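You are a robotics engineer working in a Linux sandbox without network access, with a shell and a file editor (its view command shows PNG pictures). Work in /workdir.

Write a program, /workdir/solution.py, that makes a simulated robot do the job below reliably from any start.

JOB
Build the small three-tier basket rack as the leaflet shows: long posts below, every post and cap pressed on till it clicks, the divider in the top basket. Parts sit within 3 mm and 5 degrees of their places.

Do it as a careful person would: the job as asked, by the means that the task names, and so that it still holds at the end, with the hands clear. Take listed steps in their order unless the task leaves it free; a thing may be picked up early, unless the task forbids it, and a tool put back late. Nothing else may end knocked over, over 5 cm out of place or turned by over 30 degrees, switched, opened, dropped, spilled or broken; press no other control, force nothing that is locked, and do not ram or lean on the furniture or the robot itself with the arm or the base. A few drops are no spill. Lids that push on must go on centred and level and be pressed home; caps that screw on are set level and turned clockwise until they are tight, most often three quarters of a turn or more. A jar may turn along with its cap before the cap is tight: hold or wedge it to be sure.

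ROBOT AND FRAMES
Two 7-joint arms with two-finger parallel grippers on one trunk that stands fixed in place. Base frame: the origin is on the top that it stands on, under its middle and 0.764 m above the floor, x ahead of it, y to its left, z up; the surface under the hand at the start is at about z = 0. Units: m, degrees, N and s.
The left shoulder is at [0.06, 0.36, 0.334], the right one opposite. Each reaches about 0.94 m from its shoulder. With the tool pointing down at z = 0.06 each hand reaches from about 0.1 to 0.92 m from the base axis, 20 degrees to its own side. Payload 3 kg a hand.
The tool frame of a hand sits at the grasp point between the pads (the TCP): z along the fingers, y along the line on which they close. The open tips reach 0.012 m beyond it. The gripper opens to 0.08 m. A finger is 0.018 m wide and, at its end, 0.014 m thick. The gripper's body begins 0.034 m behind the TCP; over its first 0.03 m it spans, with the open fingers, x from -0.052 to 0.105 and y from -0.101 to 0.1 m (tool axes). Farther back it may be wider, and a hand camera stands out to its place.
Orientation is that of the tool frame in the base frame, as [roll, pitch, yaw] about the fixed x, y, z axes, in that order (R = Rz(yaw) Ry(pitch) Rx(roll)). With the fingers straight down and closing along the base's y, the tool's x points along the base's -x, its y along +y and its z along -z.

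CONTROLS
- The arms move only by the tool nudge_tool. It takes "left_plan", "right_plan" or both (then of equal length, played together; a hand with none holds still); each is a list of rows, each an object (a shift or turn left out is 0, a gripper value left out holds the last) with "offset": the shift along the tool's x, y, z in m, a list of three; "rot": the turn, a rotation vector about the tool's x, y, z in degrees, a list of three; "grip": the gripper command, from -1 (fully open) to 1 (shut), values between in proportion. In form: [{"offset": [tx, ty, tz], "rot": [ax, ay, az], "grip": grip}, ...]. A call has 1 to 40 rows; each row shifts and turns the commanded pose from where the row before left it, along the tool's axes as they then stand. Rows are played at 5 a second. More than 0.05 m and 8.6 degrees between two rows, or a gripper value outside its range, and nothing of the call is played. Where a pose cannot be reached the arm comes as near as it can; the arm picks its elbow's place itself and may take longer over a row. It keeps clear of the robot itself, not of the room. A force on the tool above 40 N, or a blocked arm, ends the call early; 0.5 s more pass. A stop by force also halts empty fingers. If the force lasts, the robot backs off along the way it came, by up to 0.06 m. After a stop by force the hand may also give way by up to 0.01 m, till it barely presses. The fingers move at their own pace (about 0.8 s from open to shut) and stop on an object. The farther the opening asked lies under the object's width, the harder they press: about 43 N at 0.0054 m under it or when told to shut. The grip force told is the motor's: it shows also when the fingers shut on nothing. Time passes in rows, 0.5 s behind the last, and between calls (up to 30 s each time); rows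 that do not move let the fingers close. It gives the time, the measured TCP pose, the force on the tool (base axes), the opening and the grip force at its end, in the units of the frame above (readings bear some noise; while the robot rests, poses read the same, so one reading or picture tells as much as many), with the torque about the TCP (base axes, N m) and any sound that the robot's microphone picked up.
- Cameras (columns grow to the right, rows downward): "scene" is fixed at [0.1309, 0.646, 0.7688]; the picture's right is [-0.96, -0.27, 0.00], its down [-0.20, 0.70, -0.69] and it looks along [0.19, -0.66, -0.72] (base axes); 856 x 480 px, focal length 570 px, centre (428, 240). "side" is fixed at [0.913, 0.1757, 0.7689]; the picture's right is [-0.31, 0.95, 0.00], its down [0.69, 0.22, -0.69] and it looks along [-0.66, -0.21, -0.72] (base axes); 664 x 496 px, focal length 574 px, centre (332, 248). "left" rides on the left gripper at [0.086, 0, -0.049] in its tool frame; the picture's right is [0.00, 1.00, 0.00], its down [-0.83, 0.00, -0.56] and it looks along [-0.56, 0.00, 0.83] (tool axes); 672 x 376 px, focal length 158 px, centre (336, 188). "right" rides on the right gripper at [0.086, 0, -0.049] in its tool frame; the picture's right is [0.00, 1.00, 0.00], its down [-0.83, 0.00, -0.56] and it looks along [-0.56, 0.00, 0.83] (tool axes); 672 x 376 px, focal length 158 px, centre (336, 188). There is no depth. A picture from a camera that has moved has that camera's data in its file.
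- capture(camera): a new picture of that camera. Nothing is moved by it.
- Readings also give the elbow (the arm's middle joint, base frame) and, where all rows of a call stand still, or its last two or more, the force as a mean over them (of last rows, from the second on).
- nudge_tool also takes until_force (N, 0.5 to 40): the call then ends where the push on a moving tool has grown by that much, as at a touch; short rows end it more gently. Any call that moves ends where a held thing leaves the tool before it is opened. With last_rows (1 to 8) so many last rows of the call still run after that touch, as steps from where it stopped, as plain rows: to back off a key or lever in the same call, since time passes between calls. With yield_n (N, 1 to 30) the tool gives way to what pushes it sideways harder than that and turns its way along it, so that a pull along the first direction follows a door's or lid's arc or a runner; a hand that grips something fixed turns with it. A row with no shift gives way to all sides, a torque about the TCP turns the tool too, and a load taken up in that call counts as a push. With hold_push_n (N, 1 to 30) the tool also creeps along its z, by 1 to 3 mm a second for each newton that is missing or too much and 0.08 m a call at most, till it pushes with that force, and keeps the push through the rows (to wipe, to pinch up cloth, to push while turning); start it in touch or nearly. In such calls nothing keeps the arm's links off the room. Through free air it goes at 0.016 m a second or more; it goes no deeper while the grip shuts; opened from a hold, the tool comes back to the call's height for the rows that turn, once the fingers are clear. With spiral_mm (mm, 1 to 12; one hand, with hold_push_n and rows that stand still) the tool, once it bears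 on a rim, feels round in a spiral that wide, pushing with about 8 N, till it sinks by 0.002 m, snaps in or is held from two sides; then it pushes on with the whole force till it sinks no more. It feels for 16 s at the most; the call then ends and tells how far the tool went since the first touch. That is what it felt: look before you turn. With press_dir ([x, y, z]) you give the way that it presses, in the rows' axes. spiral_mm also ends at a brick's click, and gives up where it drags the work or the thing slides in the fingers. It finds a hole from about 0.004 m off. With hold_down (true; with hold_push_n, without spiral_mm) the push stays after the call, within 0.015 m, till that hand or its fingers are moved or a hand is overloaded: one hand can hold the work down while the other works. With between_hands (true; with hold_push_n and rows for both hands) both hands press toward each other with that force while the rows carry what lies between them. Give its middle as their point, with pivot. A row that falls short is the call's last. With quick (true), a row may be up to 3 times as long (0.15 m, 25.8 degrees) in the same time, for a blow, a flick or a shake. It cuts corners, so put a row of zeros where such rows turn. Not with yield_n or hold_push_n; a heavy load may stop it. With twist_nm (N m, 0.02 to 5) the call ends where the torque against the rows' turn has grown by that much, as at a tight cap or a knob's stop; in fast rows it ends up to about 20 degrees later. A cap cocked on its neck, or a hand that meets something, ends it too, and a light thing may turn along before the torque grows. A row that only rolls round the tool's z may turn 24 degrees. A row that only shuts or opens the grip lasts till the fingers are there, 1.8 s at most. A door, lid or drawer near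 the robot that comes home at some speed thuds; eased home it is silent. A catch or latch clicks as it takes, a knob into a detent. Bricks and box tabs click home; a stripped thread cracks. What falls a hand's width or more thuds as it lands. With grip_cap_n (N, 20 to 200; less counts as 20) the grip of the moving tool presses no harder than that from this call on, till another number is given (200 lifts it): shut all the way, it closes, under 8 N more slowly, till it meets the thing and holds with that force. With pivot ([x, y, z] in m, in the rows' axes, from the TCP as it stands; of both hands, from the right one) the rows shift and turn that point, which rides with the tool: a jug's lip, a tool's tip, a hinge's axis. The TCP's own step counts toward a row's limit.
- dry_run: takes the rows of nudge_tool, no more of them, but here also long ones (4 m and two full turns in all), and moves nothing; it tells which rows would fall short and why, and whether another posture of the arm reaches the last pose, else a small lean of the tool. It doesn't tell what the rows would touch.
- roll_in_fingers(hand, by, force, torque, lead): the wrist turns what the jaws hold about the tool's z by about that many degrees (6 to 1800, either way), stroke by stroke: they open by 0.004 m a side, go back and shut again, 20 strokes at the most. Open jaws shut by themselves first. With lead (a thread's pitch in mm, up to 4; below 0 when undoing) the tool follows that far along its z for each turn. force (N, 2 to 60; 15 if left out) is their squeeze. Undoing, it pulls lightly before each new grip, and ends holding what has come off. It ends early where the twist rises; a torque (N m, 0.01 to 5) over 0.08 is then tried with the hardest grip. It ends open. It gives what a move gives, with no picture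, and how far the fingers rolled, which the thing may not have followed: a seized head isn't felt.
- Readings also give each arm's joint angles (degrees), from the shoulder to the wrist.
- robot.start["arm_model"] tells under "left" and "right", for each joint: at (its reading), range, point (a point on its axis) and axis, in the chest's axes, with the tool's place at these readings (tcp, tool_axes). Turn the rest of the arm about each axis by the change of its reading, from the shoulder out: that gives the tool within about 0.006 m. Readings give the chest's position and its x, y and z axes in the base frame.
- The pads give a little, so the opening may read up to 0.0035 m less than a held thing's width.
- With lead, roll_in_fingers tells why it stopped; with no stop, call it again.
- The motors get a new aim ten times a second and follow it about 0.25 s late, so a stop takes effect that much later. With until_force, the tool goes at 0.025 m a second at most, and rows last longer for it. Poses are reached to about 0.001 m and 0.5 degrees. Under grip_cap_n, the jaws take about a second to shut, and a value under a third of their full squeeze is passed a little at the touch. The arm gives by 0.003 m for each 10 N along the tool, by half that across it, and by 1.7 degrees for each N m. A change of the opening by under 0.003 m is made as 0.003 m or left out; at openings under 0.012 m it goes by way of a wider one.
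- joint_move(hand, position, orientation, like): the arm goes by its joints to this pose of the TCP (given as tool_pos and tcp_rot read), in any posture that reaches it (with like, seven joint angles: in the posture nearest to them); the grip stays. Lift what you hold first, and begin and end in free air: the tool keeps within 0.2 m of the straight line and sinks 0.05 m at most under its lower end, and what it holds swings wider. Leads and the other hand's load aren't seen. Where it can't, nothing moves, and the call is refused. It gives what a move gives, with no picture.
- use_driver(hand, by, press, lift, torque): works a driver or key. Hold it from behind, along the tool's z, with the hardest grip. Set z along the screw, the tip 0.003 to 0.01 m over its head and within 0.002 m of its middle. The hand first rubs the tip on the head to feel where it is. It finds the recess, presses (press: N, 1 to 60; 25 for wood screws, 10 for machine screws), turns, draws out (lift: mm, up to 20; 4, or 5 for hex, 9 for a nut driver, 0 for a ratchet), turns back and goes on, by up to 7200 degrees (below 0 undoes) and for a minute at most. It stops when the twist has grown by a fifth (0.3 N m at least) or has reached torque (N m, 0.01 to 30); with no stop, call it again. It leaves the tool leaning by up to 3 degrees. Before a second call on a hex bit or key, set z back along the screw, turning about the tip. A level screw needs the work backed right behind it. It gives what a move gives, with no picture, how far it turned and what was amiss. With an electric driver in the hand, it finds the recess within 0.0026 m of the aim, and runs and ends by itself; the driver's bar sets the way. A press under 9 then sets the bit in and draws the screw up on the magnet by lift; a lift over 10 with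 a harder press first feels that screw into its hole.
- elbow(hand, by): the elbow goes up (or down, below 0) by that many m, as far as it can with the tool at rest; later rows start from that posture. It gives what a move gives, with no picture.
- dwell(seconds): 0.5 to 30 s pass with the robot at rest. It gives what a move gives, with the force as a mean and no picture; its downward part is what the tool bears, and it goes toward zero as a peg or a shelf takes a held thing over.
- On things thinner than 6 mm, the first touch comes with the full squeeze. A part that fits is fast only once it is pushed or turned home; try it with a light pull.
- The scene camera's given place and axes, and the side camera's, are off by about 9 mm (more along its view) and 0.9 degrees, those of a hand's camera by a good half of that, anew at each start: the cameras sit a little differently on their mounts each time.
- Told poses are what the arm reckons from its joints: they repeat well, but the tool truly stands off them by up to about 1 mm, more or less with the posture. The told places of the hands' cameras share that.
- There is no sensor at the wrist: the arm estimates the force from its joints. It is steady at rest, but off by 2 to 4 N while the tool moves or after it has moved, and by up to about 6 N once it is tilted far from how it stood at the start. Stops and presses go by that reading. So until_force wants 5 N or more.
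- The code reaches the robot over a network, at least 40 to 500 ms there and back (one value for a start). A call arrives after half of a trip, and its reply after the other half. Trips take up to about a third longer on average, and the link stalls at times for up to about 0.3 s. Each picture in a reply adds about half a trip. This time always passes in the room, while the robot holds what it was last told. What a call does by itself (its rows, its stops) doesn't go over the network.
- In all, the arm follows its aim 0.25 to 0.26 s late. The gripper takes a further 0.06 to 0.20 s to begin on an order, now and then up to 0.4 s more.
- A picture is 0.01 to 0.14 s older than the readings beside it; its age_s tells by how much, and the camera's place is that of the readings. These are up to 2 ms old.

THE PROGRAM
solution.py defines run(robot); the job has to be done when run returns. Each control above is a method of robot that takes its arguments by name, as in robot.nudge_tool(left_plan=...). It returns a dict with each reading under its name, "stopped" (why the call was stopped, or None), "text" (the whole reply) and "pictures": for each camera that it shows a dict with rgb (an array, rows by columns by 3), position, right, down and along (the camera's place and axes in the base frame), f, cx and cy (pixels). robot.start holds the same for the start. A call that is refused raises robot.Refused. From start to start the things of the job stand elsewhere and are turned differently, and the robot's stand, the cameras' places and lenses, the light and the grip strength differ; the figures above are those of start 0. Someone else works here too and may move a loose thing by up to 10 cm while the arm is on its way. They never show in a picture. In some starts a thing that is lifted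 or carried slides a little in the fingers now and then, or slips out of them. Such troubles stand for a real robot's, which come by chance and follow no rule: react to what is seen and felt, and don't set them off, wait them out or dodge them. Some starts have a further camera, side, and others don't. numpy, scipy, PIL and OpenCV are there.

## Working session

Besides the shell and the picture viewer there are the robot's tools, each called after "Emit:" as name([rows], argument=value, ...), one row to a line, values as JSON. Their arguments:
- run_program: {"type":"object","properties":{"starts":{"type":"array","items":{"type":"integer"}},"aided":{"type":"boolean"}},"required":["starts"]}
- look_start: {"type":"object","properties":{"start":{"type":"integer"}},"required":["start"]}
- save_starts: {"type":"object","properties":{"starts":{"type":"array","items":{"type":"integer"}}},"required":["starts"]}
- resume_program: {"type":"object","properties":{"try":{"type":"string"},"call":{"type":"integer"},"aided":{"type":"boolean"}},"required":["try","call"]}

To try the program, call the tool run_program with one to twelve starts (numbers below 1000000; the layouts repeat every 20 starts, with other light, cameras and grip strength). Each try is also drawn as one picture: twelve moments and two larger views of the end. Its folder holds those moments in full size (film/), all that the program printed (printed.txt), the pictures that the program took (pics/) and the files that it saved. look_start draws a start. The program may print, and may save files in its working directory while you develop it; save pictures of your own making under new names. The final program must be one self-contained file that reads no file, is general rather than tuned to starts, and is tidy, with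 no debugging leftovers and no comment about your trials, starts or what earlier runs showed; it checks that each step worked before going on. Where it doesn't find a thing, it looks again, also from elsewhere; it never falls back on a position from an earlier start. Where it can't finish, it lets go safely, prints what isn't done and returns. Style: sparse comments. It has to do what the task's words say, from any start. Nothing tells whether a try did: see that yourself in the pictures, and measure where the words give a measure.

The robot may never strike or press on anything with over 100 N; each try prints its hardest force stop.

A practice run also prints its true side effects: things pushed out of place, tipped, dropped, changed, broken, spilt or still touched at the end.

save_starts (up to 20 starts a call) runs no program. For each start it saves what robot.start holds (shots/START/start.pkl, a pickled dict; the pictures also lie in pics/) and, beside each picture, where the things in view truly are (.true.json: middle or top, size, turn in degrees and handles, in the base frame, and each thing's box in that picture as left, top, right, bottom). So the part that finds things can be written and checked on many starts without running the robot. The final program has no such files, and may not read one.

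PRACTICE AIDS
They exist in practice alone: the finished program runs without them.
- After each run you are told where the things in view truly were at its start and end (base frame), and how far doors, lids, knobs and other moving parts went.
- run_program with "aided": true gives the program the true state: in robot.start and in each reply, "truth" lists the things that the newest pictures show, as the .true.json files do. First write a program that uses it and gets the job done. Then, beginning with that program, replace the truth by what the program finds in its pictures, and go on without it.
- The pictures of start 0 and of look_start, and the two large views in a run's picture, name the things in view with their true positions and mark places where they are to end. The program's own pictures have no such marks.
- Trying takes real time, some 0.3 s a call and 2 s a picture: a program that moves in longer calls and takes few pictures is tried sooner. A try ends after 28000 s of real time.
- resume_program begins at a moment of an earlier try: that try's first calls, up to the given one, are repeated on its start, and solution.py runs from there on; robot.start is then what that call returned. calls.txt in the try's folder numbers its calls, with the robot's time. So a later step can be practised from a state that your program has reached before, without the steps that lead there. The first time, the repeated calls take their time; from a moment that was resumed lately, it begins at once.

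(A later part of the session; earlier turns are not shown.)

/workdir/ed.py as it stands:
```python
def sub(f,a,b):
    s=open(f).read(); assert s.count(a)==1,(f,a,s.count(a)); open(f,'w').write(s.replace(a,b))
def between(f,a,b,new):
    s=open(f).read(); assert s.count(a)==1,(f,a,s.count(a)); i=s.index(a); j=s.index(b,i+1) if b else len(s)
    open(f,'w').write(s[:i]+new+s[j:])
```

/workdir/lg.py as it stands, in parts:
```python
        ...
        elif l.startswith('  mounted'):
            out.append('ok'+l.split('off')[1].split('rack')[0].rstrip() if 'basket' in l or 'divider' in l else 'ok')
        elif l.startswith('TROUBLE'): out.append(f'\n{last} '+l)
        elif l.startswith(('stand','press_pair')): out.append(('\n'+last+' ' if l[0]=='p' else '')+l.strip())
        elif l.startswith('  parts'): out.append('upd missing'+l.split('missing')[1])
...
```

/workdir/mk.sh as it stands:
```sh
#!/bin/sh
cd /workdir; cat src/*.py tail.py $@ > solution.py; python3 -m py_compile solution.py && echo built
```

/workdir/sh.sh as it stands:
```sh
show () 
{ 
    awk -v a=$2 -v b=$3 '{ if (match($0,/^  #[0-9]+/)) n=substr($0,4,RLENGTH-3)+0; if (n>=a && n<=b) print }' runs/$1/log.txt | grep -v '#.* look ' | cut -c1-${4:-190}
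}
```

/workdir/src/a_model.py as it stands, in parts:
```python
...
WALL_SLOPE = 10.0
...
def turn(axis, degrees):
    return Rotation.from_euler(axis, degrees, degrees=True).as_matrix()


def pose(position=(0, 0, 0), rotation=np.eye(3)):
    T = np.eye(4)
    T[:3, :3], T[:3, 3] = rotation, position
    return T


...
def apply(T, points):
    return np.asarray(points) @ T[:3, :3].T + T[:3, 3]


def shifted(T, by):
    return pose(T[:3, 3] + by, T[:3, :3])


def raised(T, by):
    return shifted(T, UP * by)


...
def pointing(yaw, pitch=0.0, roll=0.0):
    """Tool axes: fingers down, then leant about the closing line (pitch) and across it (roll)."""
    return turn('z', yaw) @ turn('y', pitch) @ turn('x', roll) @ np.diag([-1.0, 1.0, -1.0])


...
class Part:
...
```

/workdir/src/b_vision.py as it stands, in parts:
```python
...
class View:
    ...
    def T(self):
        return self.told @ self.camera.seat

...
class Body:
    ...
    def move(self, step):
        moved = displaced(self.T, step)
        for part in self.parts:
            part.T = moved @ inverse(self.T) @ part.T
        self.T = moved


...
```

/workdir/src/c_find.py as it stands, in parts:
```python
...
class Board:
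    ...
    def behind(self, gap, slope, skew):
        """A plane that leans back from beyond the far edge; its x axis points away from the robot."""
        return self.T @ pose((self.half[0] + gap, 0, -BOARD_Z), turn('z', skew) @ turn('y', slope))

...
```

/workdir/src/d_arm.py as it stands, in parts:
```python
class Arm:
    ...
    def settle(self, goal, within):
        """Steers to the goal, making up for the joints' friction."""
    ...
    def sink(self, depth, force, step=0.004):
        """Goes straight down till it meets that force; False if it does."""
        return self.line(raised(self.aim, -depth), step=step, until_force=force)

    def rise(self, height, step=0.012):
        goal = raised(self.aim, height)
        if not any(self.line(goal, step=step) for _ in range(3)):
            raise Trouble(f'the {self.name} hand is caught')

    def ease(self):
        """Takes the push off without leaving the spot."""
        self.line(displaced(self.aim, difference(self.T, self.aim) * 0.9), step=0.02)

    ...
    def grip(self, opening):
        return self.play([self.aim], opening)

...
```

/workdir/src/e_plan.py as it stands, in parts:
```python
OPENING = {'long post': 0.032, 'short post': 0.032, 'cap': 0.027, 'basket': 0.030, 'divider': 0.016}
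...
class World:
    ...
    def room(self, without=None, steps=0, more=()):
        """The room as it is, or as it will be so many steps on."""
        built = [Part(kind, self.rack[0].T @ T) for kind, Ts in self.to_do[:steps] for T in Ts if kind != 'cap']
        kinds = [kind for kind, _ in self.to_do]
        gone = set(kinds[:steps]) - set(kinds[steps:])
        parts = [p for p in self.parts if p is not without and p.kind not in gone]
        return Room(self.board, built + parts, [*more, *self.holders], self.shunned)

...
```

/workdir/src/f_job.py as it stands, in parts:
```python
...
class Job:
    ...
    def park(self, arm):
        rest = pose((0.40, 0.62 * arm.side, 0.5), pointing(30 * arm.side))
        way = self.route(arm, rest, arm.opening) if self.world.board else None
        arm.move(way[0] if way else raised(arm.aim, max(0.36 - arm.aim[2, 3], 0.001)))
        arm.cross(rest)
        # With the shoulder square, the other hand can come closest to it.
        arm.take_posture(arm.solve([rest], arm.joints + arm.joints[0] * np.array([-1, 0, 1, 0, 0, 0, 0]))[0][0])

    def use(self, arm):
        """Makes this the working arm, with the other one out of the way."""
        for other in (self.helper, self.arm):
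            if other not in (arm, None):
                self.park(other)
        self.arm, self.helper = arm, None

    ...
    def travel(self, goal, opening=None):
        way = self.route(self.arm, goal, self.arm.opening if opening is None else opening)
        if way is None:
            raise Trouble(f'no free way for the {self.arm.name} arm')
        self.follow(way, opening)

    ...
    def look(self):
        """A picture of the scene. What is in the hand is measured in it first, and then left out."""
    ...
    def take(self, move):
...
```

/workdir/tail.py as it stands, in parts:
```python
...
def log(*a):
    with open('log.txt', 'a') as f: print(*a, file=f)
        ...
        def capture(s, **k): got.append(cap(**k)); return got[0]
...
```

```bash
cd /workdir && ls -la --time-style=full-iso u15.py runs/019_start1/log.txt runs/019_start7/log.txt runs/019_start1/film.png /tmp/u15.txt | cut -c30-; python3 - <<'EOF'
from ed import *
sub('lg.py',"out.append('ok'+l.split('off')[1].split('rack')[0].rstrip() if 'basket' in l or 'divider' in l else 'ok')","out.append('ok')")
sub('lg.py',"('stand','press_pair')","('put_down','press_pair')")
sub('lg.py',"if l[0]=='p' else","if l[1]=='r' else")
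EOF
python3 lg.py 019 1 7 | cut -c1-260
```

```text
605 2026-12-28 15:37:25.793249876 +0000 /tmp/u15.txt
764 1970-01-01 00:00:00.000000000 +0000 runs/019_start1/film.png
123 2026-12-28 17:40:32.349561429 +0000 runs/019_start1/log.txt
222 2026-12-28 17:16:43.565501165 +0000 runs/019_start7/log.txt
535 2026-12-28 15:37:16.365854545 +0000 u15.py
== 019_start1
 adopt long post apart 93.0 [-103.3  252.7  -50.5    0.    -0. ]  adopt long post apart 137.5 [-103.1  302.4  -50.7    0.    -0. ]  adopt long post apart 185.3 [-102.9  352.7  -51.2    0.    -0. ]  adopt long post apart 233.9 [-102.7  402.9  -51.     0.    -0.
#92 take cap L c1.5 put_down s 
#120 take long post R c2.2 s s ok 
#154 take long post R c2.3 s s ok 
#180 take long post R c2.8 s s ok 
#201 take long post R c4.0 s s ok 
#227 press_pair *snap *snap 
#251 press_pair *snap *snap 
#279 take basket R c3.0 [#297 stopped in row 8 (right hand): the held thing left the tool; the commanded pose is now the] 
#297 TROUBLE in mount: right arm: stopped in row 8 (right hand): the held thing left the tool; the commanded pose is now the measured one  adopt basket apart 306.0 [160.3  64.5 -80.8  -3.5   1.6] upd missing ['cap', 'cap', 'cap'] 
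#389 take basket L c1.6 s s s  adopt basket apart 0.7 [-0.2  0.2 -0.  -0.  -0.2] ok 
#433 take cap R c4.0 [#447 stopped in row 1 (right hand): the force on the tool passed its limit at 40 N (the reading] put_down s[0.0, -0.0, -1.9, 0.0, -0.6, 0.0] 
#459 take short post L c2.5 s s *snap ok 
#495 take short post L c2.7 s s *snap ok 
#528 take short post L c2.8 s[-1.8, -0.2, 0.7, 0.2, -2.2, -0.0] s *snap ok 
#555 take short post L c3.0 upd missing ['cap', 'cap'] 
#640 take short post L c3.4 upd missing ['cap', 'cap'] 
#751 take short post L c3.5 upd missing ['cap', 'cap'] 
#845 take short post L c3.9 
#852 TROUBLE in take: no free way for the left arm upd missing ['cap', 'cap'] 
#946 take short post L c4.8 s s *snap ok 
#985 take basket R c3.4 s s s  adopt basket apart 1.2 [ 0.7  0.4 -0.  -0.3  0.2] ok 
#1032 take cap L c3.9 s s *snap ok 
#1077 take cap L c4.5 s s *snap ok upd missing ['cap', 'cap'] upd missing ['cap', 'cap'] upd missing ['cap', 'cap'] upd missing ['cap', 'cap'] upd missing ['cap', 'cap']
end ['  #1557 t2344 ']
== 019_start7
 adopt long post apart 93.0 [-107.   251.2  -50.4    0.     0. ]  adopt long post apart 137.6 [-107.5  301.1  -50.5    0.     0. ]  adopt long post apart 185.2 [-107.9  351.2  -50.7    0.     0. ]  adopt long post apart 234.1 [-108.8  401.7  -50.8    0.     0.
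#87 take cap R c2.6 put_down s 
#106 take cap L c4.8 put_down s 
#135 take cap L c1.4 put_down s 
#156 take cap L c5.2 put_down s 
#176 take long post R c2.2 s s ok 
#207 take long post R c2.3 s s ok 
#233 take long post R c2.9 s s ok 
#257 take long post R c4.1 s s s s s s s s ok 
#313 press_pair *snap *snap 
#343 press_pair *snap *snap 
#376 take basket R c3.1 s[0.1, 0.8, 1.0, 2.1, 0.1, 0.5] s s  adopt basket apart 1.1 [-0.4 -0.2  0.1 -0.3 -0.1] ok 
#425 take cap L c1.6 put_down s 
#453 take cap R c1.7 put_down s 
#482 take cap L c1.4 put_down s 
#508 take cap L c2.3 put_down s 
#531 take short post L c2.2 s s *snap ok 
#565 take short post L c2.7 
#587 take short post L c3.0 s s *snap ok 
#620 take short post L c2.8 s s *snap ok 
#657 take short post L c2.8 
#657 TROUBLE in take: no free way for the left arm 
#672 take short post L c2.9 
#682 take short post L c3.0 
#696 take short post L c3.3 
#696 TROUBLE in take: no free way for the left arm 
#716 take short post L c4.2 s s[-1.4, 0.1, 2.0, -0.1, 1.5, -0.0] *snap ok 
#755 take basket L c4.0 s s  adopt basket apart 0.5 [ 0.3 -0.2 -0.1 -0.1 -0.1] ok 
#786 take cap L c3.1 s s *snap ok 
#817 take cap L c3.4 s s *snap ok 
#850 take cap L c3.7 s s *snap ok 
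#886 take cap L c4.2 s s *snap ok 
#923 take divider L c3.8 s s  adopt divider apart 2.0 [ 1.1  0.2  1.4 -0.6  0. ] ok
end ['  #973 t1611 l']
```

```bash
cd /workdir && ls runs/019_start7 runs/019_start7/pics | head -20; ls runs/019_start7/pics | wc -l; ls runs/019_start1/pics | wc -l; ls runs/016_start4/pics | wc -l; ls -la --time-style=full-iso runs/019_start7/ runs/016_start4/log.txt runs/016_start11/log.txt runs/018*/log.txt | cut -c24-; head -5 runs/019_start7/calls.txt | cut -c1-200; show() { :; }; . ./sh.sh; show 019_start7 555 572 220;  show 019_start7 650 700 220
```

```text
runs/019_start7:
calls.txt
film
film.png
log.txt
pics
printed.txt
snaps.pkl
solution.py

runs/019_start7/pics:
000_left.json
000_left.png
000_right.json
000_right.png
000_scene.json
000_scene.png
000_side.json
000_side.png
014_left.json
272
534
198
t 64711 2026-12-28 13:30:00.106683051 +0000 runs/016_start11/log.txt
t 50175 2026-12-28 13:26:00.937868314 +0000 runs/016_start4/log.txt
t 23351 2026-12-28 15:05:49.801169907 +0000 runs/018_start14/log.txt
t 24428 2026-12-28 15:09:23.845178935 +0000 runs/018_start3/log.txt
t 23466 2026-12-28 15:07:39.549174536 +0000 runs/018_start5/log.txt
t 24016 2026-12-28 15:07:51.449175038 +0000 runs/018_start6/log.txt



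nt    4096 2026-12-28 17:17:59.861504383 +0000 .
nt    4096 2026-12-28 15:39:05.265254072 +0000 ..
nt   22200 1970-01-01 00:00:00.000000000 +0000 calls.txt
nt    4096 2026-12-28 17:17:59.441504366 +0000 film
nt 1340193 1970-01-01 00:00:00.000000000 +0000 film.png
nt   80222 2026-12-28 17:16:43.565501165 +0000 log.txt
nt   12288 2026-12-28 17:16:02.577943990 +0000 pics
nt     286 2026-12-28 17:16:43.565501165 +0000 printed.txt
nt 2418955 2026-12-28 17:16:11.129499797 +0000 snaps.pkl
nt   88631 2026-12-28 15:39:03.642687126 +0000 solution.py
1 1.1 s nudge_tool
2 3.6 s nudge_tool
3 6.2 s nudge_tool
4 7.7 s joint_move
5 9.5 s joint_move
  #555 t953 l1 [360.9  26.4 206. ] F[-1.7 -1.8  6.3] w14.7   
  #556 t954 l1 [361.3  25.4 205.8] F[-1.  -0.2 10.8] w14.7   
  #557 t955 l1 [360.8  25.1 205.9] F[-0.3 -0.5 12. ] w14.7   
  #558 t956 l1 [360.8  26.3 205.6] F[ 0.  -0.6 15.1] w14.7   
  #559 t957 l1 [361.3  25.6 205.5] F[ 0.  -0.2 19.8] w14.7   
  #560 t958 l1 [360.8  25.9 205.1] F[ 0.6  0.5 21.2] w14.7   
  #561 t959 l1 [360.6  25.  204.9] F[ 0.6  1.2 24. ] w14.7   
  #562 t960 l1 [360.7  25.8 204.1] F[-0.2  1.1 22.3] w14.7   heard: snap
let_go 
  #563 t960 l1 [359.9  25.4 204.6] F[-1.8 -2.   2.6] w14.7   
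  #564 t962 l1 [359.6  25.3 203.3] F[-1.2 -1.7 -0.2] w31.7   
  #565 t964 l6 [360.1  25.6 266.6] F[-1.  -1.3 -1.5] w31.7   
  rack [304.2 -60.1  60. ] 89.6 lean 0.2 share 0.81 views 1
  mounted short post clicked True rack [304.2 -60.1  60. ] 89.6
take short post [ 257.7 -325.6   50.3] left cost 2.7 yaw -133 pitch 0
  #567 t967 l4 [360.2  25.2 362.3] F[-1.1 -1.4 -0.9] w31.7   
  #568 t970 l12 [ 256.7 -327.3  361.6] F[ 0.1 -0.4 -1.1] w31.7  [ 56  34  26  69 -14  80 -52] 
  #569 t973 l8 [ 256.2 -326.6  116.3] F[-0.7 -1.2 -1.1] w31.7   
back_off 
  #571 t975 l4 [ 256.  -326.6  156.7] F[-1.5 -1.6 -2.2] w31.7   
  #572 t978 l9 [ 256.6 -325.2  431.7] F[-0.2 -2.3 -0.8] w80.0  [ 53  37  36  56 -21  92 -50] 
  #650 t1099 l1 [ 249.  -148.5  206.3] F[-0.6 -1.   7.4] w14.7   
  #651 t1100 l1 [ 249.5 -149.4  206.2] F[-1.8 -1.  10. ] w14.7   
  #652 t1101 l1 [ 249.1 -149.3  206.1] F[-0.8 -1.4 11. ] w14.7   
  #653 t1102 l1 [ 248.6 -149.6  205.8] F[-0.6 -1.8 12.4] w14.7   
  #654 t1103 l1 [ 249.3 -149.1  205.1] F[-2.  -1.6 14.5] w14.7   heard: snap
let_go 
  #655 t1104 l1 [ 249.5 -149.2  205.3] F[-0.9 -0.5  2. ] w14.7   
  #656 t1105 l1 [ 249.7 -148.8  204. ] F[-0.6 -1.9 -0.2] w31.7   
  #657 t1107 l6 [ 249.4 -148.2  266.8] F[-1.2 -1.  -1.8] w31.7   
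  rack [305.  -61.2  60.3] 89.4 lean 0.1 share 0.77 views 1
  mounted short post clicked True rack [305.  -61.2  60.3] 89.4
take short post [ 258.1 -375.4   50.6] left cost 2.8 yaw -153 pitch 0
TROUBLE in take: no free way for the left arm
back_off 
  #659 t1109 l3 [ 250.2 -148.9  300.1] F[ 0.6 -1.  -1.5] w31.7   
  #660 t1112 l12 [ 312.5 -149.6  219.6] F[-1.1 -1.3 -0.9] w80.0  [ 59  11   5 122  -1  47  94] 
  #661 t1114 ljoint_move [ 312.9 -149.5  219.5] F[-0.9 -1.3 -1.1] w80.0  [ 47  12  17 121  -5  47  97] 
  #662 t1115 l2 [ 311.3 -148.6  220.6] F[-0.4 -1.3 -1.4] w80.0   
  #664 t1118 l9 [ 311.1 -148.5  244.9] F[-0.4 -1.2 -0.6] w80.0  [ 42  10  22 121  -5  50  37] 
  #665 t1120 l9 [ 311.2 -148.5  269.7] F[-1.2 -1.4 -1.4] w80.0  [ 37   8  28 119  -4  54 -23] 
  #666 t1122 ljoint_move [ 311.1 -148.5  269.6] F[-0.9 -1.2 -1.3] w80.0  [ 42   8  22 119  -4  54 -24] 
  #667 t1123 l2 [ 312.3 -148.4  270.4] F[-1.7 -1.6 -1.3] w80.0   
  #669 t1126 l9 [ 312.  -148.4  245.3] F[-1.4 -0.2  0.5] w80.0  [ 43  10  22 120  -4  51 -84] 
  #670 t1128 l9 [ 312.  -148.7  220.6] F[-1.1 -1.1  0.1] w80.0  [  37   13   27  122   -8   48 -141] 
  #671 t1130 ljoint_move [ 312.1 -148.8  220.7] F[-1.5 -1.3 -0.8] w80.0  [  46   12   18  122   -5   48 -143] 
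  #672 t1131 l2 [ 312.  -148.8  220.5] F[-1.7 -1.6 -1. ] w80.0   
update 
  rack [304.6 -60.9  60.3] 89.5 lean 0.1 share 0.76 views 3
take short post [ 257.9 -375.3   50.5] left cost 2.9 yaw 174 pitch 0
  #674 t1135 l8 [ 257.  -375.9  187.8] F[-1.6  0.7 -0.8] w31.5   
back_off 
  #675 t1137 l4 [ 257.  -375.4  226.9] F[-1.2 -0.3 -1.8] w31.5   
  #676 t1142 l14 [ 313.9 -311.   179. ] F[-0.9 -0.6 -0.8] w79.8  [ 54  40  20  84 -15  57 -13] 
  #678 t1145 l9 [ 314.1 -310.6  178.5] F[-0.3 -0.1 -0.9] w79.8  [ 46  43  30  84 -24  59 -68] 
  #679 t1146 ljoint_move [ 313.6 -311.   179. ] F[-0.7 -1.1 -1.6] w79.8  [ 51  41  23  84 -18  58 -71] 
  #680 t1149 l9 [ 313.7 -310.9  179.4] F[-0.4 -1.2 -0.2] w79.8  [  45   44   32   84  -26   60 -127] 
  #681 t1150 ljoint_move [ 313.8 -311.1  180.1] F[-0.8 -1.6 -0.8] w79.8  [  53   41   21   84  -16   58 -132] 
  #682 t1151 l2 [ 312.2 -311.   179.5] F[-0.8 -1.9 -0.7] w79.8   
update 
  rack [304.9 -61.7  60.3] 89.6 lean 0.1 share 0.71 views 2
take short post [ 258.  -375.2   50.4] left cost 3.0 yaw 142 pitch 0
  #684 t1154 l4 [ 257.8 -375.6  135.9] F[-1.2 -0.8 -0.8] w32.4   
back_off 
  #685 t1156 l4 [ 257.7 -375.4  176.6] F[-0.2 -0.4 -2. ] w32.4   
  #686 t1161 l10 [ 287.5 -341.5  177.6] F[-2.3 -2.3 -0.7] w79.8  [ 44  51  40  76 -33  65 -62] 
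  #687 t1163 ljoint_move [ 287.8 -341.1  177.7] F[-1.9 -0.1 -2. ] w79.8  [ 56  46  22  76 -18  62 -70] 
  #688 t1165 l9 [ 312.7 -311.5  180.2] F[-1.1 -2.1 -0.6] w79.8  [ 60  40  13  84 -10  57 -15] 
  #689 t1166 ljoint_move [ 312.4 -311.6  180. ] F[-0.3 -1.6 -0.1] w79.8  [ 53  41  21  84 -16  58 -12] 
  #690 t1168 l2 [ 313.4 -311.4  179.8] F[-0.8 -1.3  0.3] w79.8   
  #692 t1171 l9 [ 313.5 -311.   179.7] F[-0.9 -0.2 -0.1] w79.8  [ 46  44  31  83 -24  60 -68] 
  #693 t1172 ljoint_move [ 313.8 -311.1  179.6] F[-0.3 -0.3  0. ] w79.8  [ 52  41  22  84 -17  58 -72] 
  #694 t1174 l9 [ 312.7 -310.6  180.6] F[-1.3 -1.5 -0.7] w79.8  [  45   44   33   84  -26   60 -127] 
  #695 t1176 ljoint_move [ 312.8 -310.7  180.6] F[-1.  -0.4 -0.8] w79.8  [  54   40   20   84  -15   58 -133] 
  #696 t1177 l2 [ 313.  -310.7  180.6] F[-0.5 -0.8 -1. ] w79.8   
update 
  rack [304.7 -61.8  60.2] 89.6 lean 0.1 share 0.72 views 2
take short post [ 257.8 -375.5   50.4] left cost 3.3 yaw -45 pitch -0
TROUBLE in take: no free way for the left arm
back_off 
  #698 t1180 l4 [ 312.8 -310.6  219.8] F[-1.2 -1.1 -1.8] w79.8   
  #699 t1183 l12 [ 312.9 -310.7  205.7] F[-0.6 -1.6 -0.1] w79.8  [ 63  38   8  83  -6  60 -52] 
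  #700 t1184 ljoint_move [ 312.9 -310.5  206. ] F[-0.4 -1.6 -1.6] w79.8  [ 53  39  21  83 -16  61 -47] 
```

View /workdir/runs/019_start1/film.png

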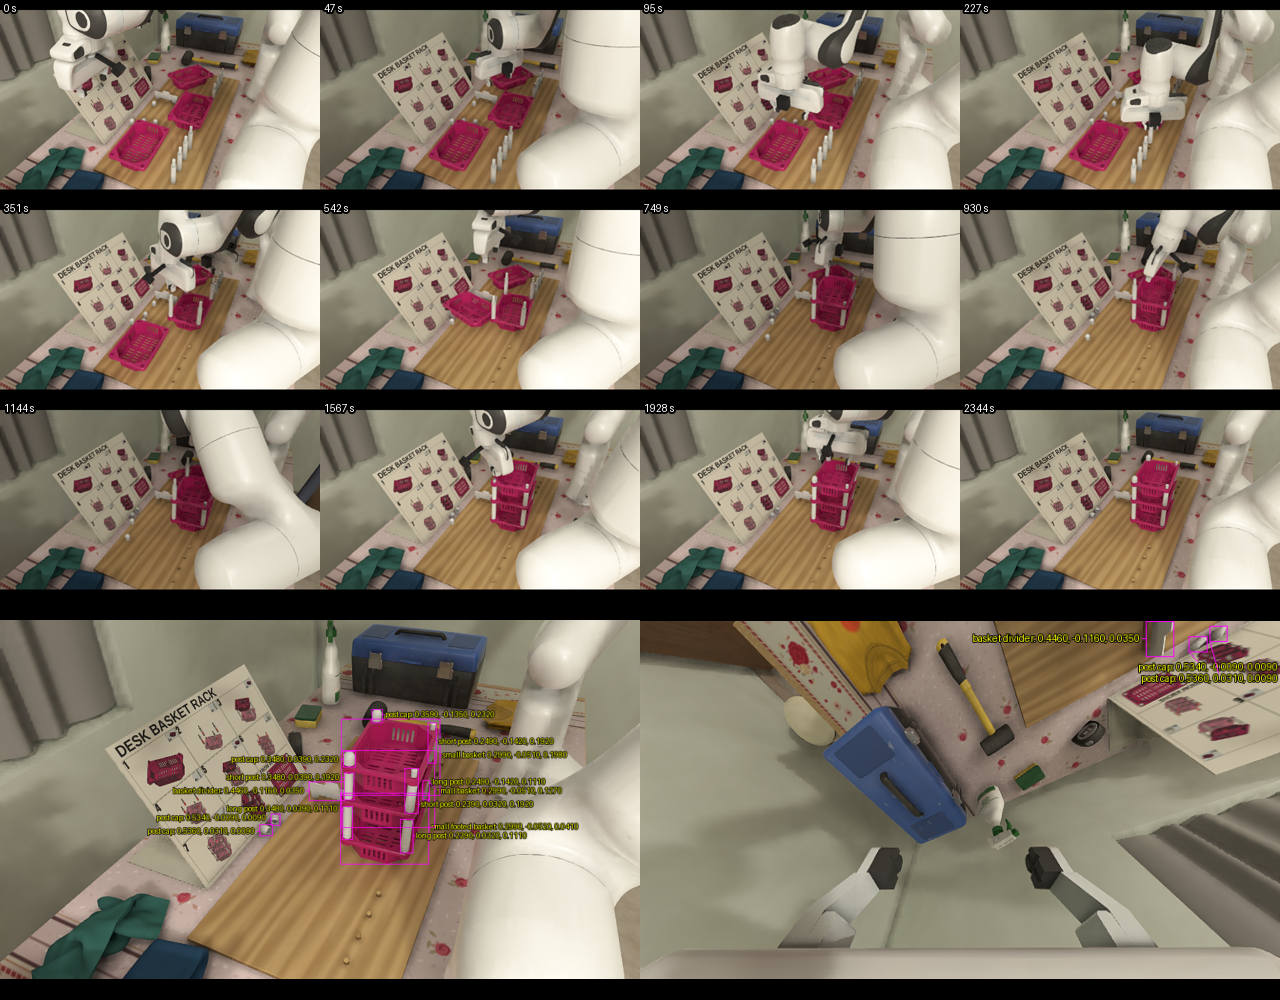

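```bash
cd /workdir && . ./sh.sh; show 019_start1 279 300 200; show 019_start1 433 450 200; ls runs | tr '\n' ' '; echo; for d in runs/01[0-9]_*; do n=$(grep -c '^take' $d/log.txt 2>/dev/null); b=$(grep -c '^take basket' $d/log.txt 2>/dev/null); k=$(awk '/^take/{kind=$2} /^  #.*left the tool/{printf "%s ", kind}' $d/log.txt 2>/dev/null); [ -n "$k" ] && echo "$d takes $n baskets $b drops: $k"; done
```

```text
  #279 t402 l3 [252.3  34.7 198.1] F[1.1 0.9 0.6] w0.0   
  rack [306.4 -53.4  60.7] 89.3 lean 0.2 share 0.76 views 1
take basket [408.2 189.8  33. ] right cost 3.0 yaw -90 pitch 0
  #281 t403 l2 [252.3  34.7 198.2] F[1.2 0.9 0.7] w0.0   
  #282 t406 l11 [325.5 327.  349.4] F[-1.3  0.5 -0.1] w0.0  [ 13 -56  -5 161  -4  74  -4] 
  #283 t409 l11 [399.2 619.8 500.4] F[-0.6  0.1  0.4] w0.0  [ -6 -26 -24 118 -11  86   3] 
  #284 t410 ljoint_move [399.2 619.6 500. ] F[0.  2.1 1. ] w0.0  [-27 -24  -8 118  -4  85  -4] 
  #285 t412 ljoint_move [399.  619.2 500.1] F[0.  0.2 2.3] w0.0  [ -3 -27 -26 118 -12  87   4] 
  #286 t414 r11 [352.7  25.  194.5] F[ 0.6 -0.4  1.4] w30.1  [  40    3   13  137   -7   44 -137] 
  #287 t417 r11 [343.4 189.7 190.8] F[-0.1 -2.   1.5] w30.1  [  43   22   22  114  -25   44 -188] 
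  #288 t419 r5 [343.4 189.7  81.3] F[ 0.5 -0.5  0.5] w30.1   
  #290 t420 r1 [345.2 190.5  73.3] F[-1.6 -0.2  2.1] w30.1   
  #291 t421 r5 [345.5 190.   56.1] F[-1.3 -0.5  3.7] w30.1 u9  
  #292 t422 r1 [343.9 190.8  56.1] F[-0.1 -1.5  0.5] w30.1   
  #293 t423 r1 [344.4 189.6  55.9] F[0.  1.1 1.4] w30.1   
  #294 t424 r1 [344.5 189.7  56. ] F[0.2 1.1 1.4] w8.8   
  #295 t425 r3 [345.2 189.5  86.3] F[-1.5  0.6 -0.9] w8.8   
mount 
  #296 t427 r6 [344.3 189.5 241. ] F[-1.2 -0.3 -0.9] w8.8   
  #297 t429 r13 [325.8 112.8 248.2] F[0.8 2.  2.3] w0.0  [  43    8   20  122  -13   57 -141] stopped in row 8 (right hand): the held thing left the tool; the commanded pose is now the measured one
TROUBLE in mount: right arm: stopped in row 8 (right hand): the held thing left the tool; the commanded pose is now the measured one
back_off 
  #298 t430 r4 [325.9 112.5 288.4] F[-1.3 -0.8  0.4] w0.0   
  #299 t433 r12 [325.7 112.4 287.7] F[-1.1 -0.4  0.6] w79.4  [ 43   5  18 118   1  63 -69] 
  #300 t436 r12 [325.4 112.4 286.5] F[0.6 0.3 2. ] w79.4  [ 44   2  16 124   3  54  12] 
  #433 t626 l2 [362.4 -47.9 179.5] F[-0.9  1.4  1.1] w79.4   
  rack [298.9 -51.   60.9] 93.6 lean 0.2 share 0.75 views 3
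  note adopt basket apart 0.7 [-0.2  0.2 -0.  -0.  -0.2]
  mounted basket clicked False rack [298.9 -51.   60.9] 93.6
take cap [485.4 -86.6  21.4] right cost 4.0 yaw 55 pitch -10
  #435 t629 l2 [362.4 -47.9 179.5] F[-0.9  1.3  1.1] w79.4   
  #436 t632 l12 [376.3 188.7 293.6] F[-0.8  0.4  0.4] w79.4  [  22  -31    7  155    5   56 -100] 
  #437 t634 l11 [389.4 404.1 396.6] F[-2.1  1.6  0.8] w79.4  [ -9 -42   1 147   1  75 -56] 
  #438 t637 l11 [401.9 619.3 499.3] F[0.3 0.9 0.8] w79.4  [-33 -23  -3 118  -1  85  -6] 
  #439 t639 ljoint_move [402.2 619.2 499.5] F[0.5 1.2 0.8] w79.4  [ -3 -26 -26 118 -11  86   4] 
  #440 t642 r11 [ 445.2 -339.3  312.5] F[-0.7 -2.1  0.1] w26.9  [ 16 -25  -9 146 -12  64  -1] 
  #441 t643 rjoint_move [ 445.2 -339.4  312.8] F[-0.5 -0.5  0.2] w26.9  [  3 -25   3 146  -6  63  -6] 
  #442 t646 r10 [484.9 -87.2 142.6] F[-0.8 -0.4  2.3] w26.9  [ 18  14  18 131 -27  45   2] 
  #443 t647 r4 [485.2 -87.2  57.4] F[-1.6 -0.4  1.3] w26.9   
  #445 t648 r1 [485.7 -87.3  49.7] F[-2.1 -0.6  2.2] w26.9   
  #446 t650 r6 [486.  -86.8  29.3] F[-1.8 -1.9  4.6] w26.9 u9  
  #447 t650 r1 [486.4 -86.2  28.9] F[-0.7 -0.4  2.3] w17.8   stops so far: 1, the hardest at 40 N | stopped in row 1 (right hand): the force on the tool passed its limit at 40 N (the readings are from
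  #448 t652 r3 [486.3 -86.6  59.7] F[-2.5 -1.1 -0.9] w17.8   stops so far: 1, the hardest at 40 N
put_down 
  #449 t653 r4 [485.5 -86.6 148.9] F[-2.5  0.1  1. ] w17.8   stops so far: 1, the hardest at 40 N
  #450 t656 r14 [477.9 160.4 149.1] F[-1.9 -1.9  2.4] w17.8  [ 25  38  33  98 -38  54 -70] stops so far: 1, the hardest at 40 N
002_start0 003_start0 004_start0 005_start0 006_start0 007_start0 007_start12 007_start16 007_start18 007_start2 007_start9 008_start0 009_start0 010_start0 011_start0 012_start0 013_start0 013_start1 013_start2 013_start3 014_start1 015_start1 016_start0 016_start1 016_start10 016_start11 016_start2 016_start3 016_start4 016_start5 016_start6 016_start7 016_start8 016_start9 017_start0 018_start14 018_start3 018_start5 018_start6 019_start1 019_start7 
runs/013_start2 takes 6 baskets 2 drops: basket basket 
runs/016_start0 takes 11 baskets 2 drops: basket 
runs/016_start2 takes 15 baskets 3 drops: cap basket basket 
runs/016_start7 takes 25 baskets 3 drops: long 
runs/019_start1 takes 19 baskets 3 drops: basket 
```

```bash
cd /workdir && cat runs/017_start0/printed.txt | cut -c1-200 | head -40; tail -25 runs/017_start0/solution.py | cut -c1-200; . ./sh.sh; for r in 013_start2 016_start0 016_start2 016_start7; do echo == $r; grep -B4 'left the tool' runs/$r/log.txt | grep -v look | cut -c1-120; done
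```

```text
    if hasattr(Job, _n): _wrap(_n, _a)
_run = run
def run(robot):
    try: experiment(restore(robot, pickle.loads(STATE))) if 'STATE' in globals() else _run(robot)
    except Exception:
        log(traceback.format_exc()); print(traceback.format_exc()[-600:])
    print('cpu', round(_time.process_time()), 'calls', _S['n'])
def run(robot):
    j = Job(robot); _S['job'] = j; L, R = j.world.arms
    for a in (L, R): j.park(a)
    def jm(a, like):
        j.link.call('joint_move', hand=a.name, position=list(a.reading('tool_pos')), orientation=list(a.reading('tcp_rot')), like=list(map(float, like))); a.aim = a.T
        log('   asked', np.round(like), 'elbow', a.reading('elbow'))
    def swivelled(a, d):
        q = a.solve([a.T])[0][0]; q[0] += d; q[2] -= d
        return a.solve([a.T], q)[0][0]
    def el(a, by):
        j.link.call('elbow', hand=a.name, by=by); a.aim = a.T; log('   by', by, 'elbow', a.reading('elbow'))
    for d in (-35, 0): jm(L, swivelled(L, d))
    for T in (pose((0.45, -0.04, 0.28), pointing(-180, 10)), pose((0.44, 0.2, 0.27), pointing(20, -10))):
        L.move(raised(T, 0.1), T); log('canon', L.solve([T])[0][0], L.solve([T])[1][0, 3])
        el(L, 0.1)
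        for d in (0, 12, -12, -30, 0): jm(L, swivelled(L, d))
        el(L, -0.02); el(L, 0.1)
        L.move(raised(T, -0.1)); L.line(T, step=0.01)
== 013_start2
  #193 t327 r4 [345.7 262.8  55.4] F[0.  0.9 0.5] w30.0 u9  
  #194 t329 r1 [345.9 262.9  55.7] F[0.3 0.9 0.9] w8.7   
  #195 t330 r3 [344.8 263.1  85.9] F[ 0.3  0.6 -2.1] w8.4   
mount 
  #196 t332 r14 [333.6 236.4 248.6] F[ 0.7  1.9 -1.8] w0.0  [ 35  26  37 102 -30  57  -3] stopped in row 6 (right hand):
TROUBLE in mount: right arm: stopped in row 6 (right hand): the held thing left the tool; the commanded pose is now the 
--
update 
  parts [('basket', [436, -242, 32], 0), ('short post', [248, -143, 50], 0), ('divider', [440, -44, 36], 0), ('cap', [41
mount 
  #269 t438 r18 [378.9  14.5 259.5] F[ 0.3  1.2 -0.1] w8.0  [ 36  -1  12 130   8  58 -49] 
  #270 t439 r2 [378.2  13.9 226.3] F[-0.9  2.1  0.1] w0.0   stopped in row 2 (right hand): the held thing left the tool;
TROUBLE in mount: right arm: stopped in row 2 (right hand): the held thing left the tool; the commanded pose is now the 
== 016_start0
  #225 t299 r1 [346.9 264.5  73.6] F[-0.9 -2.4  0.7] w29.9   
  #226 t301 r5 [346.7 264.9  54.7] F[-0.9 -1.3  1.6] w29.9 u9  
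  #227 t302 r1 [346.6 264.9  54.7] F[-0.8 -1.1  1.9] w8.7   
  #228 t303 r3 [347.3 264.3  85.3] F[0.2 0.  1.2] w0.0   stopped in row 3 (right hand): the held thing left the tool; th
== 016_start2
  #256 t377 r1 [296.3 180.9  24.8] F[-0.9  1.   1.3] w26.6   
  #257 t379 r1 [296.4 180.8  24.9] F[-0.8  1.   1.4] w17.9   
  #258 t380 r3 [296.2 180.7  54.9] F[ 1.2  2.1 -0.6] w17.9   
stand 
  #260 t383 r11 [255.1 253.4 139.2] F[ 0.1 -0.3  0.2] w0.0  [  50   36   24   98   -9   56 -136] heard: thud | stopped i
TROUBLE in stand: right arm: stopped in row 9 (right hand): the held thing left the tool; the commanded pose is now the 
--
  #474 t712 r1 [ 472.2 -297.8   71.5] F[0.2 3.2 0. ] w30.8   
  #475 t714 r5 [ 472.2 -298.    55.5] F[ 1.2  2.  -0.8] w30.8 u9  
  #476 t715 r1 [ 472.3 -298.1   55.3] F[ 1.2  2.  -0.5] w8.7   
  #477 t716 r3 [ 471.8 -297.9   85.4] F[-0.2  1.8 -2.6] w0.0   stopped in row 3 (right hand): the held thing left the to
--
update 
  parts [('cap', [460, 263, 20], 0), ('cap', [421, 258, 20], 0), ('cap', [480, 222, 20], 0), ('divider', [440, -44, 37],
mount 
  #580 t860 r10 [305.1  17.9 320. ] F[ 0.6  1.  -1. ] w0.0  [  42  -16   15  138    0   58 -182] stopped in row 6 (right
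TROUBLE in mount: right arm: stopped in row 6 (right hand): the held thing left the tool; the commanded pose is now the 
== 016_start7
  #146 t267 r1 [254.1 154.   82.2] F[-0.2 -0.7  1. ] w32.0   
  #147 t268 r1 [254.2 153.9  82. ] F[-0.5 -0.7  0.7] w15.0   
  #148 t269 r3 [253.8 153.8 112.9] F[-1.  -0.1 -0.8] w15.0   
mount 
  #150 t271 r18 [253.9 138.7 197. ] F[-2.1  0.1  0.1] w0.0  [ 59   9  10 130  -2  42 -37] heard: thud | stopped in row 5
TROUBLE in mount: right arm: stopped in row 5 (right hand): the held thing left the tool; the commanded pose is now the 
```

```bash
cd /workdir && cat > e4.py <<'EOF'

NAMES={'small footed basket':'footed basket','small basket':'basket','long post':'long post','short post':'short post','post cap':'cap','basket divider':'divider'}
def truth_parts(things):
    out=[]
    for t in things:
        k=NAMES.get(t['name'])
        if not k: continue
        x,y,z=t['centre']; f,top=t['foot_top_z']
        if k=='footed basket': T=pose((x,y,top-0.012),turn('z',t['yaw']))
        elif k=='basket': T=pose((x,y,top),turn('z',t['yaw']))
        elif k=='divider': T=pose((x,y,f),turn('z',t['yaw']+90))
        else: T=pose((x,y,f))
        out.append(Part(k,T)); out[-1].tilt=t.get('tilt',0)
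    return out
def _run(robot):
    j = Job(robot); _S['job'] = j; W = j.world
    for a in W.arms: j.park(a)
    def truth(): return truth_parts(robot.capture(camera='scene')['truth'])
    P = truth(); P += [p for p in truth_parts(robot.start['truth']) if all(np.linalg.norm(p.middle - q.middle) > 0.005 for q in P)]
    D = sorted([p for p in P if p.kind == 'long post'], key=lambda p: p.T[1, 3]); F = [p for p in P if p.kind == 'footed basket'][0]
    a = np.degrees(np.arctan2(*(D[-1].T[:2, 3] - D[0].T[:2, 3])[::-1])) - 90
    b = W.board = Board.__new__(Board); b.T = pose(D[0].T[:3, 3], turn('z', a)) @ pose((0.086, -0.165, 0)); b.half = np.array([0.168, 0.377])
    st = np.linspace(-1, 1, 15); b.top = apply(b.T, [(x * b.half[0], y * b.half[1], 0) for x in st for y in st]); b.leaflet = b.behind(0.015, 30, 0)
    W.rack = [F]; W.loose = [p for p in P if p is not F]; OPENING['basket'] = 0.038; out = []
    def G(deep):
        return [(pose((x, 0.058, -0.016) if deep else (x, 0.0635, 0.001), turn('x', -WALL_SLOPE) @ pointing(yaw)), abs(x) * 20) for x in (0, -0.025, 0.025) for yaw in (0, 180)] + \
               [(pose((0.0899, 0, -0.016) if deep else (0.0954, 0, 0.001), turn('y', WALL_SLOPE) @ pointing(yaw)), 3) for yaw in (90, -90)]
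    for deep in (1, 1, 1, 1, 1, 1, 0, 0, 0, 0):
        ways = [(*W.take(W.room(p), arm, p, G(deep)), arm, p) for arm in W.arms for p in W.loose if p.kind == 'basket' and p.tilt < 2]
        if not ways: break
        c, g, arm, p = min(ways, key=lambda w: w[0] + 3 * (w[2] is not j.arm and j.arm is not None))
        if not np.isfinite(c): out.append('none'); continue
        j.use(arm); goal = p.T @ g; log('take basket', deep, c, g[:3, 3]); ws = []
        try:
            j.travel(raised(goal, 0.045), 0.038); arm.settle(raised(goal, 0.035), 0.001); arm.sink(0.035, 9); arm.settle(goal, 0.001); arm.grip(0); ws.append(arm.opening)
            arm.move(raised(goal, 0.03)); ws.append(arm.opening); arm.move(raised(goal, 0.17)); ws.append(arm.opening)
            if not out: arm.look()
            arm.move(shifted(goal, (-0.03, 0.05, 0.17))); arm.move(raised(goal, 0.17)); ws.append(arm.opening)
            arm.move(raised(goal, 0.01)); arm.sink(0.012, 6, step=0.002); arm.ease(); arm.grip(0.038); arm.rise(0.05); res = 'ok'
        except Trouble as e:
            res = 'DROP' if 'left the tool' in str(e) else str(e)[:40]; arm.aim = arm.T; arm.rise(0.06)
        q = min([q for q in truth() if q.kind == 'basket'] or [p], key=lambda q: np.linalg.norm(q.middle - p.middle))
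        moved = np.linalg.norm(q.middle - p.middle)
        if moved > 0.12: moved = -1e-3
        else: p.T, p.tilt = q.T, q.tilt
        out.append(f"{'deep' if deep else 'lip'}{'S' if abs(g[0, 3]) > 0.05 else ''} w{ws[0] * 1000 if ws else 0:.1f}-{ws[-1] * 1000 if ws else 0:.1f} {res} {moved * 1000:.0f}")
    open('out.txt', 'w').write('; '.join(out))
EOF
./mk.sh e4.py
```

```text
built
```

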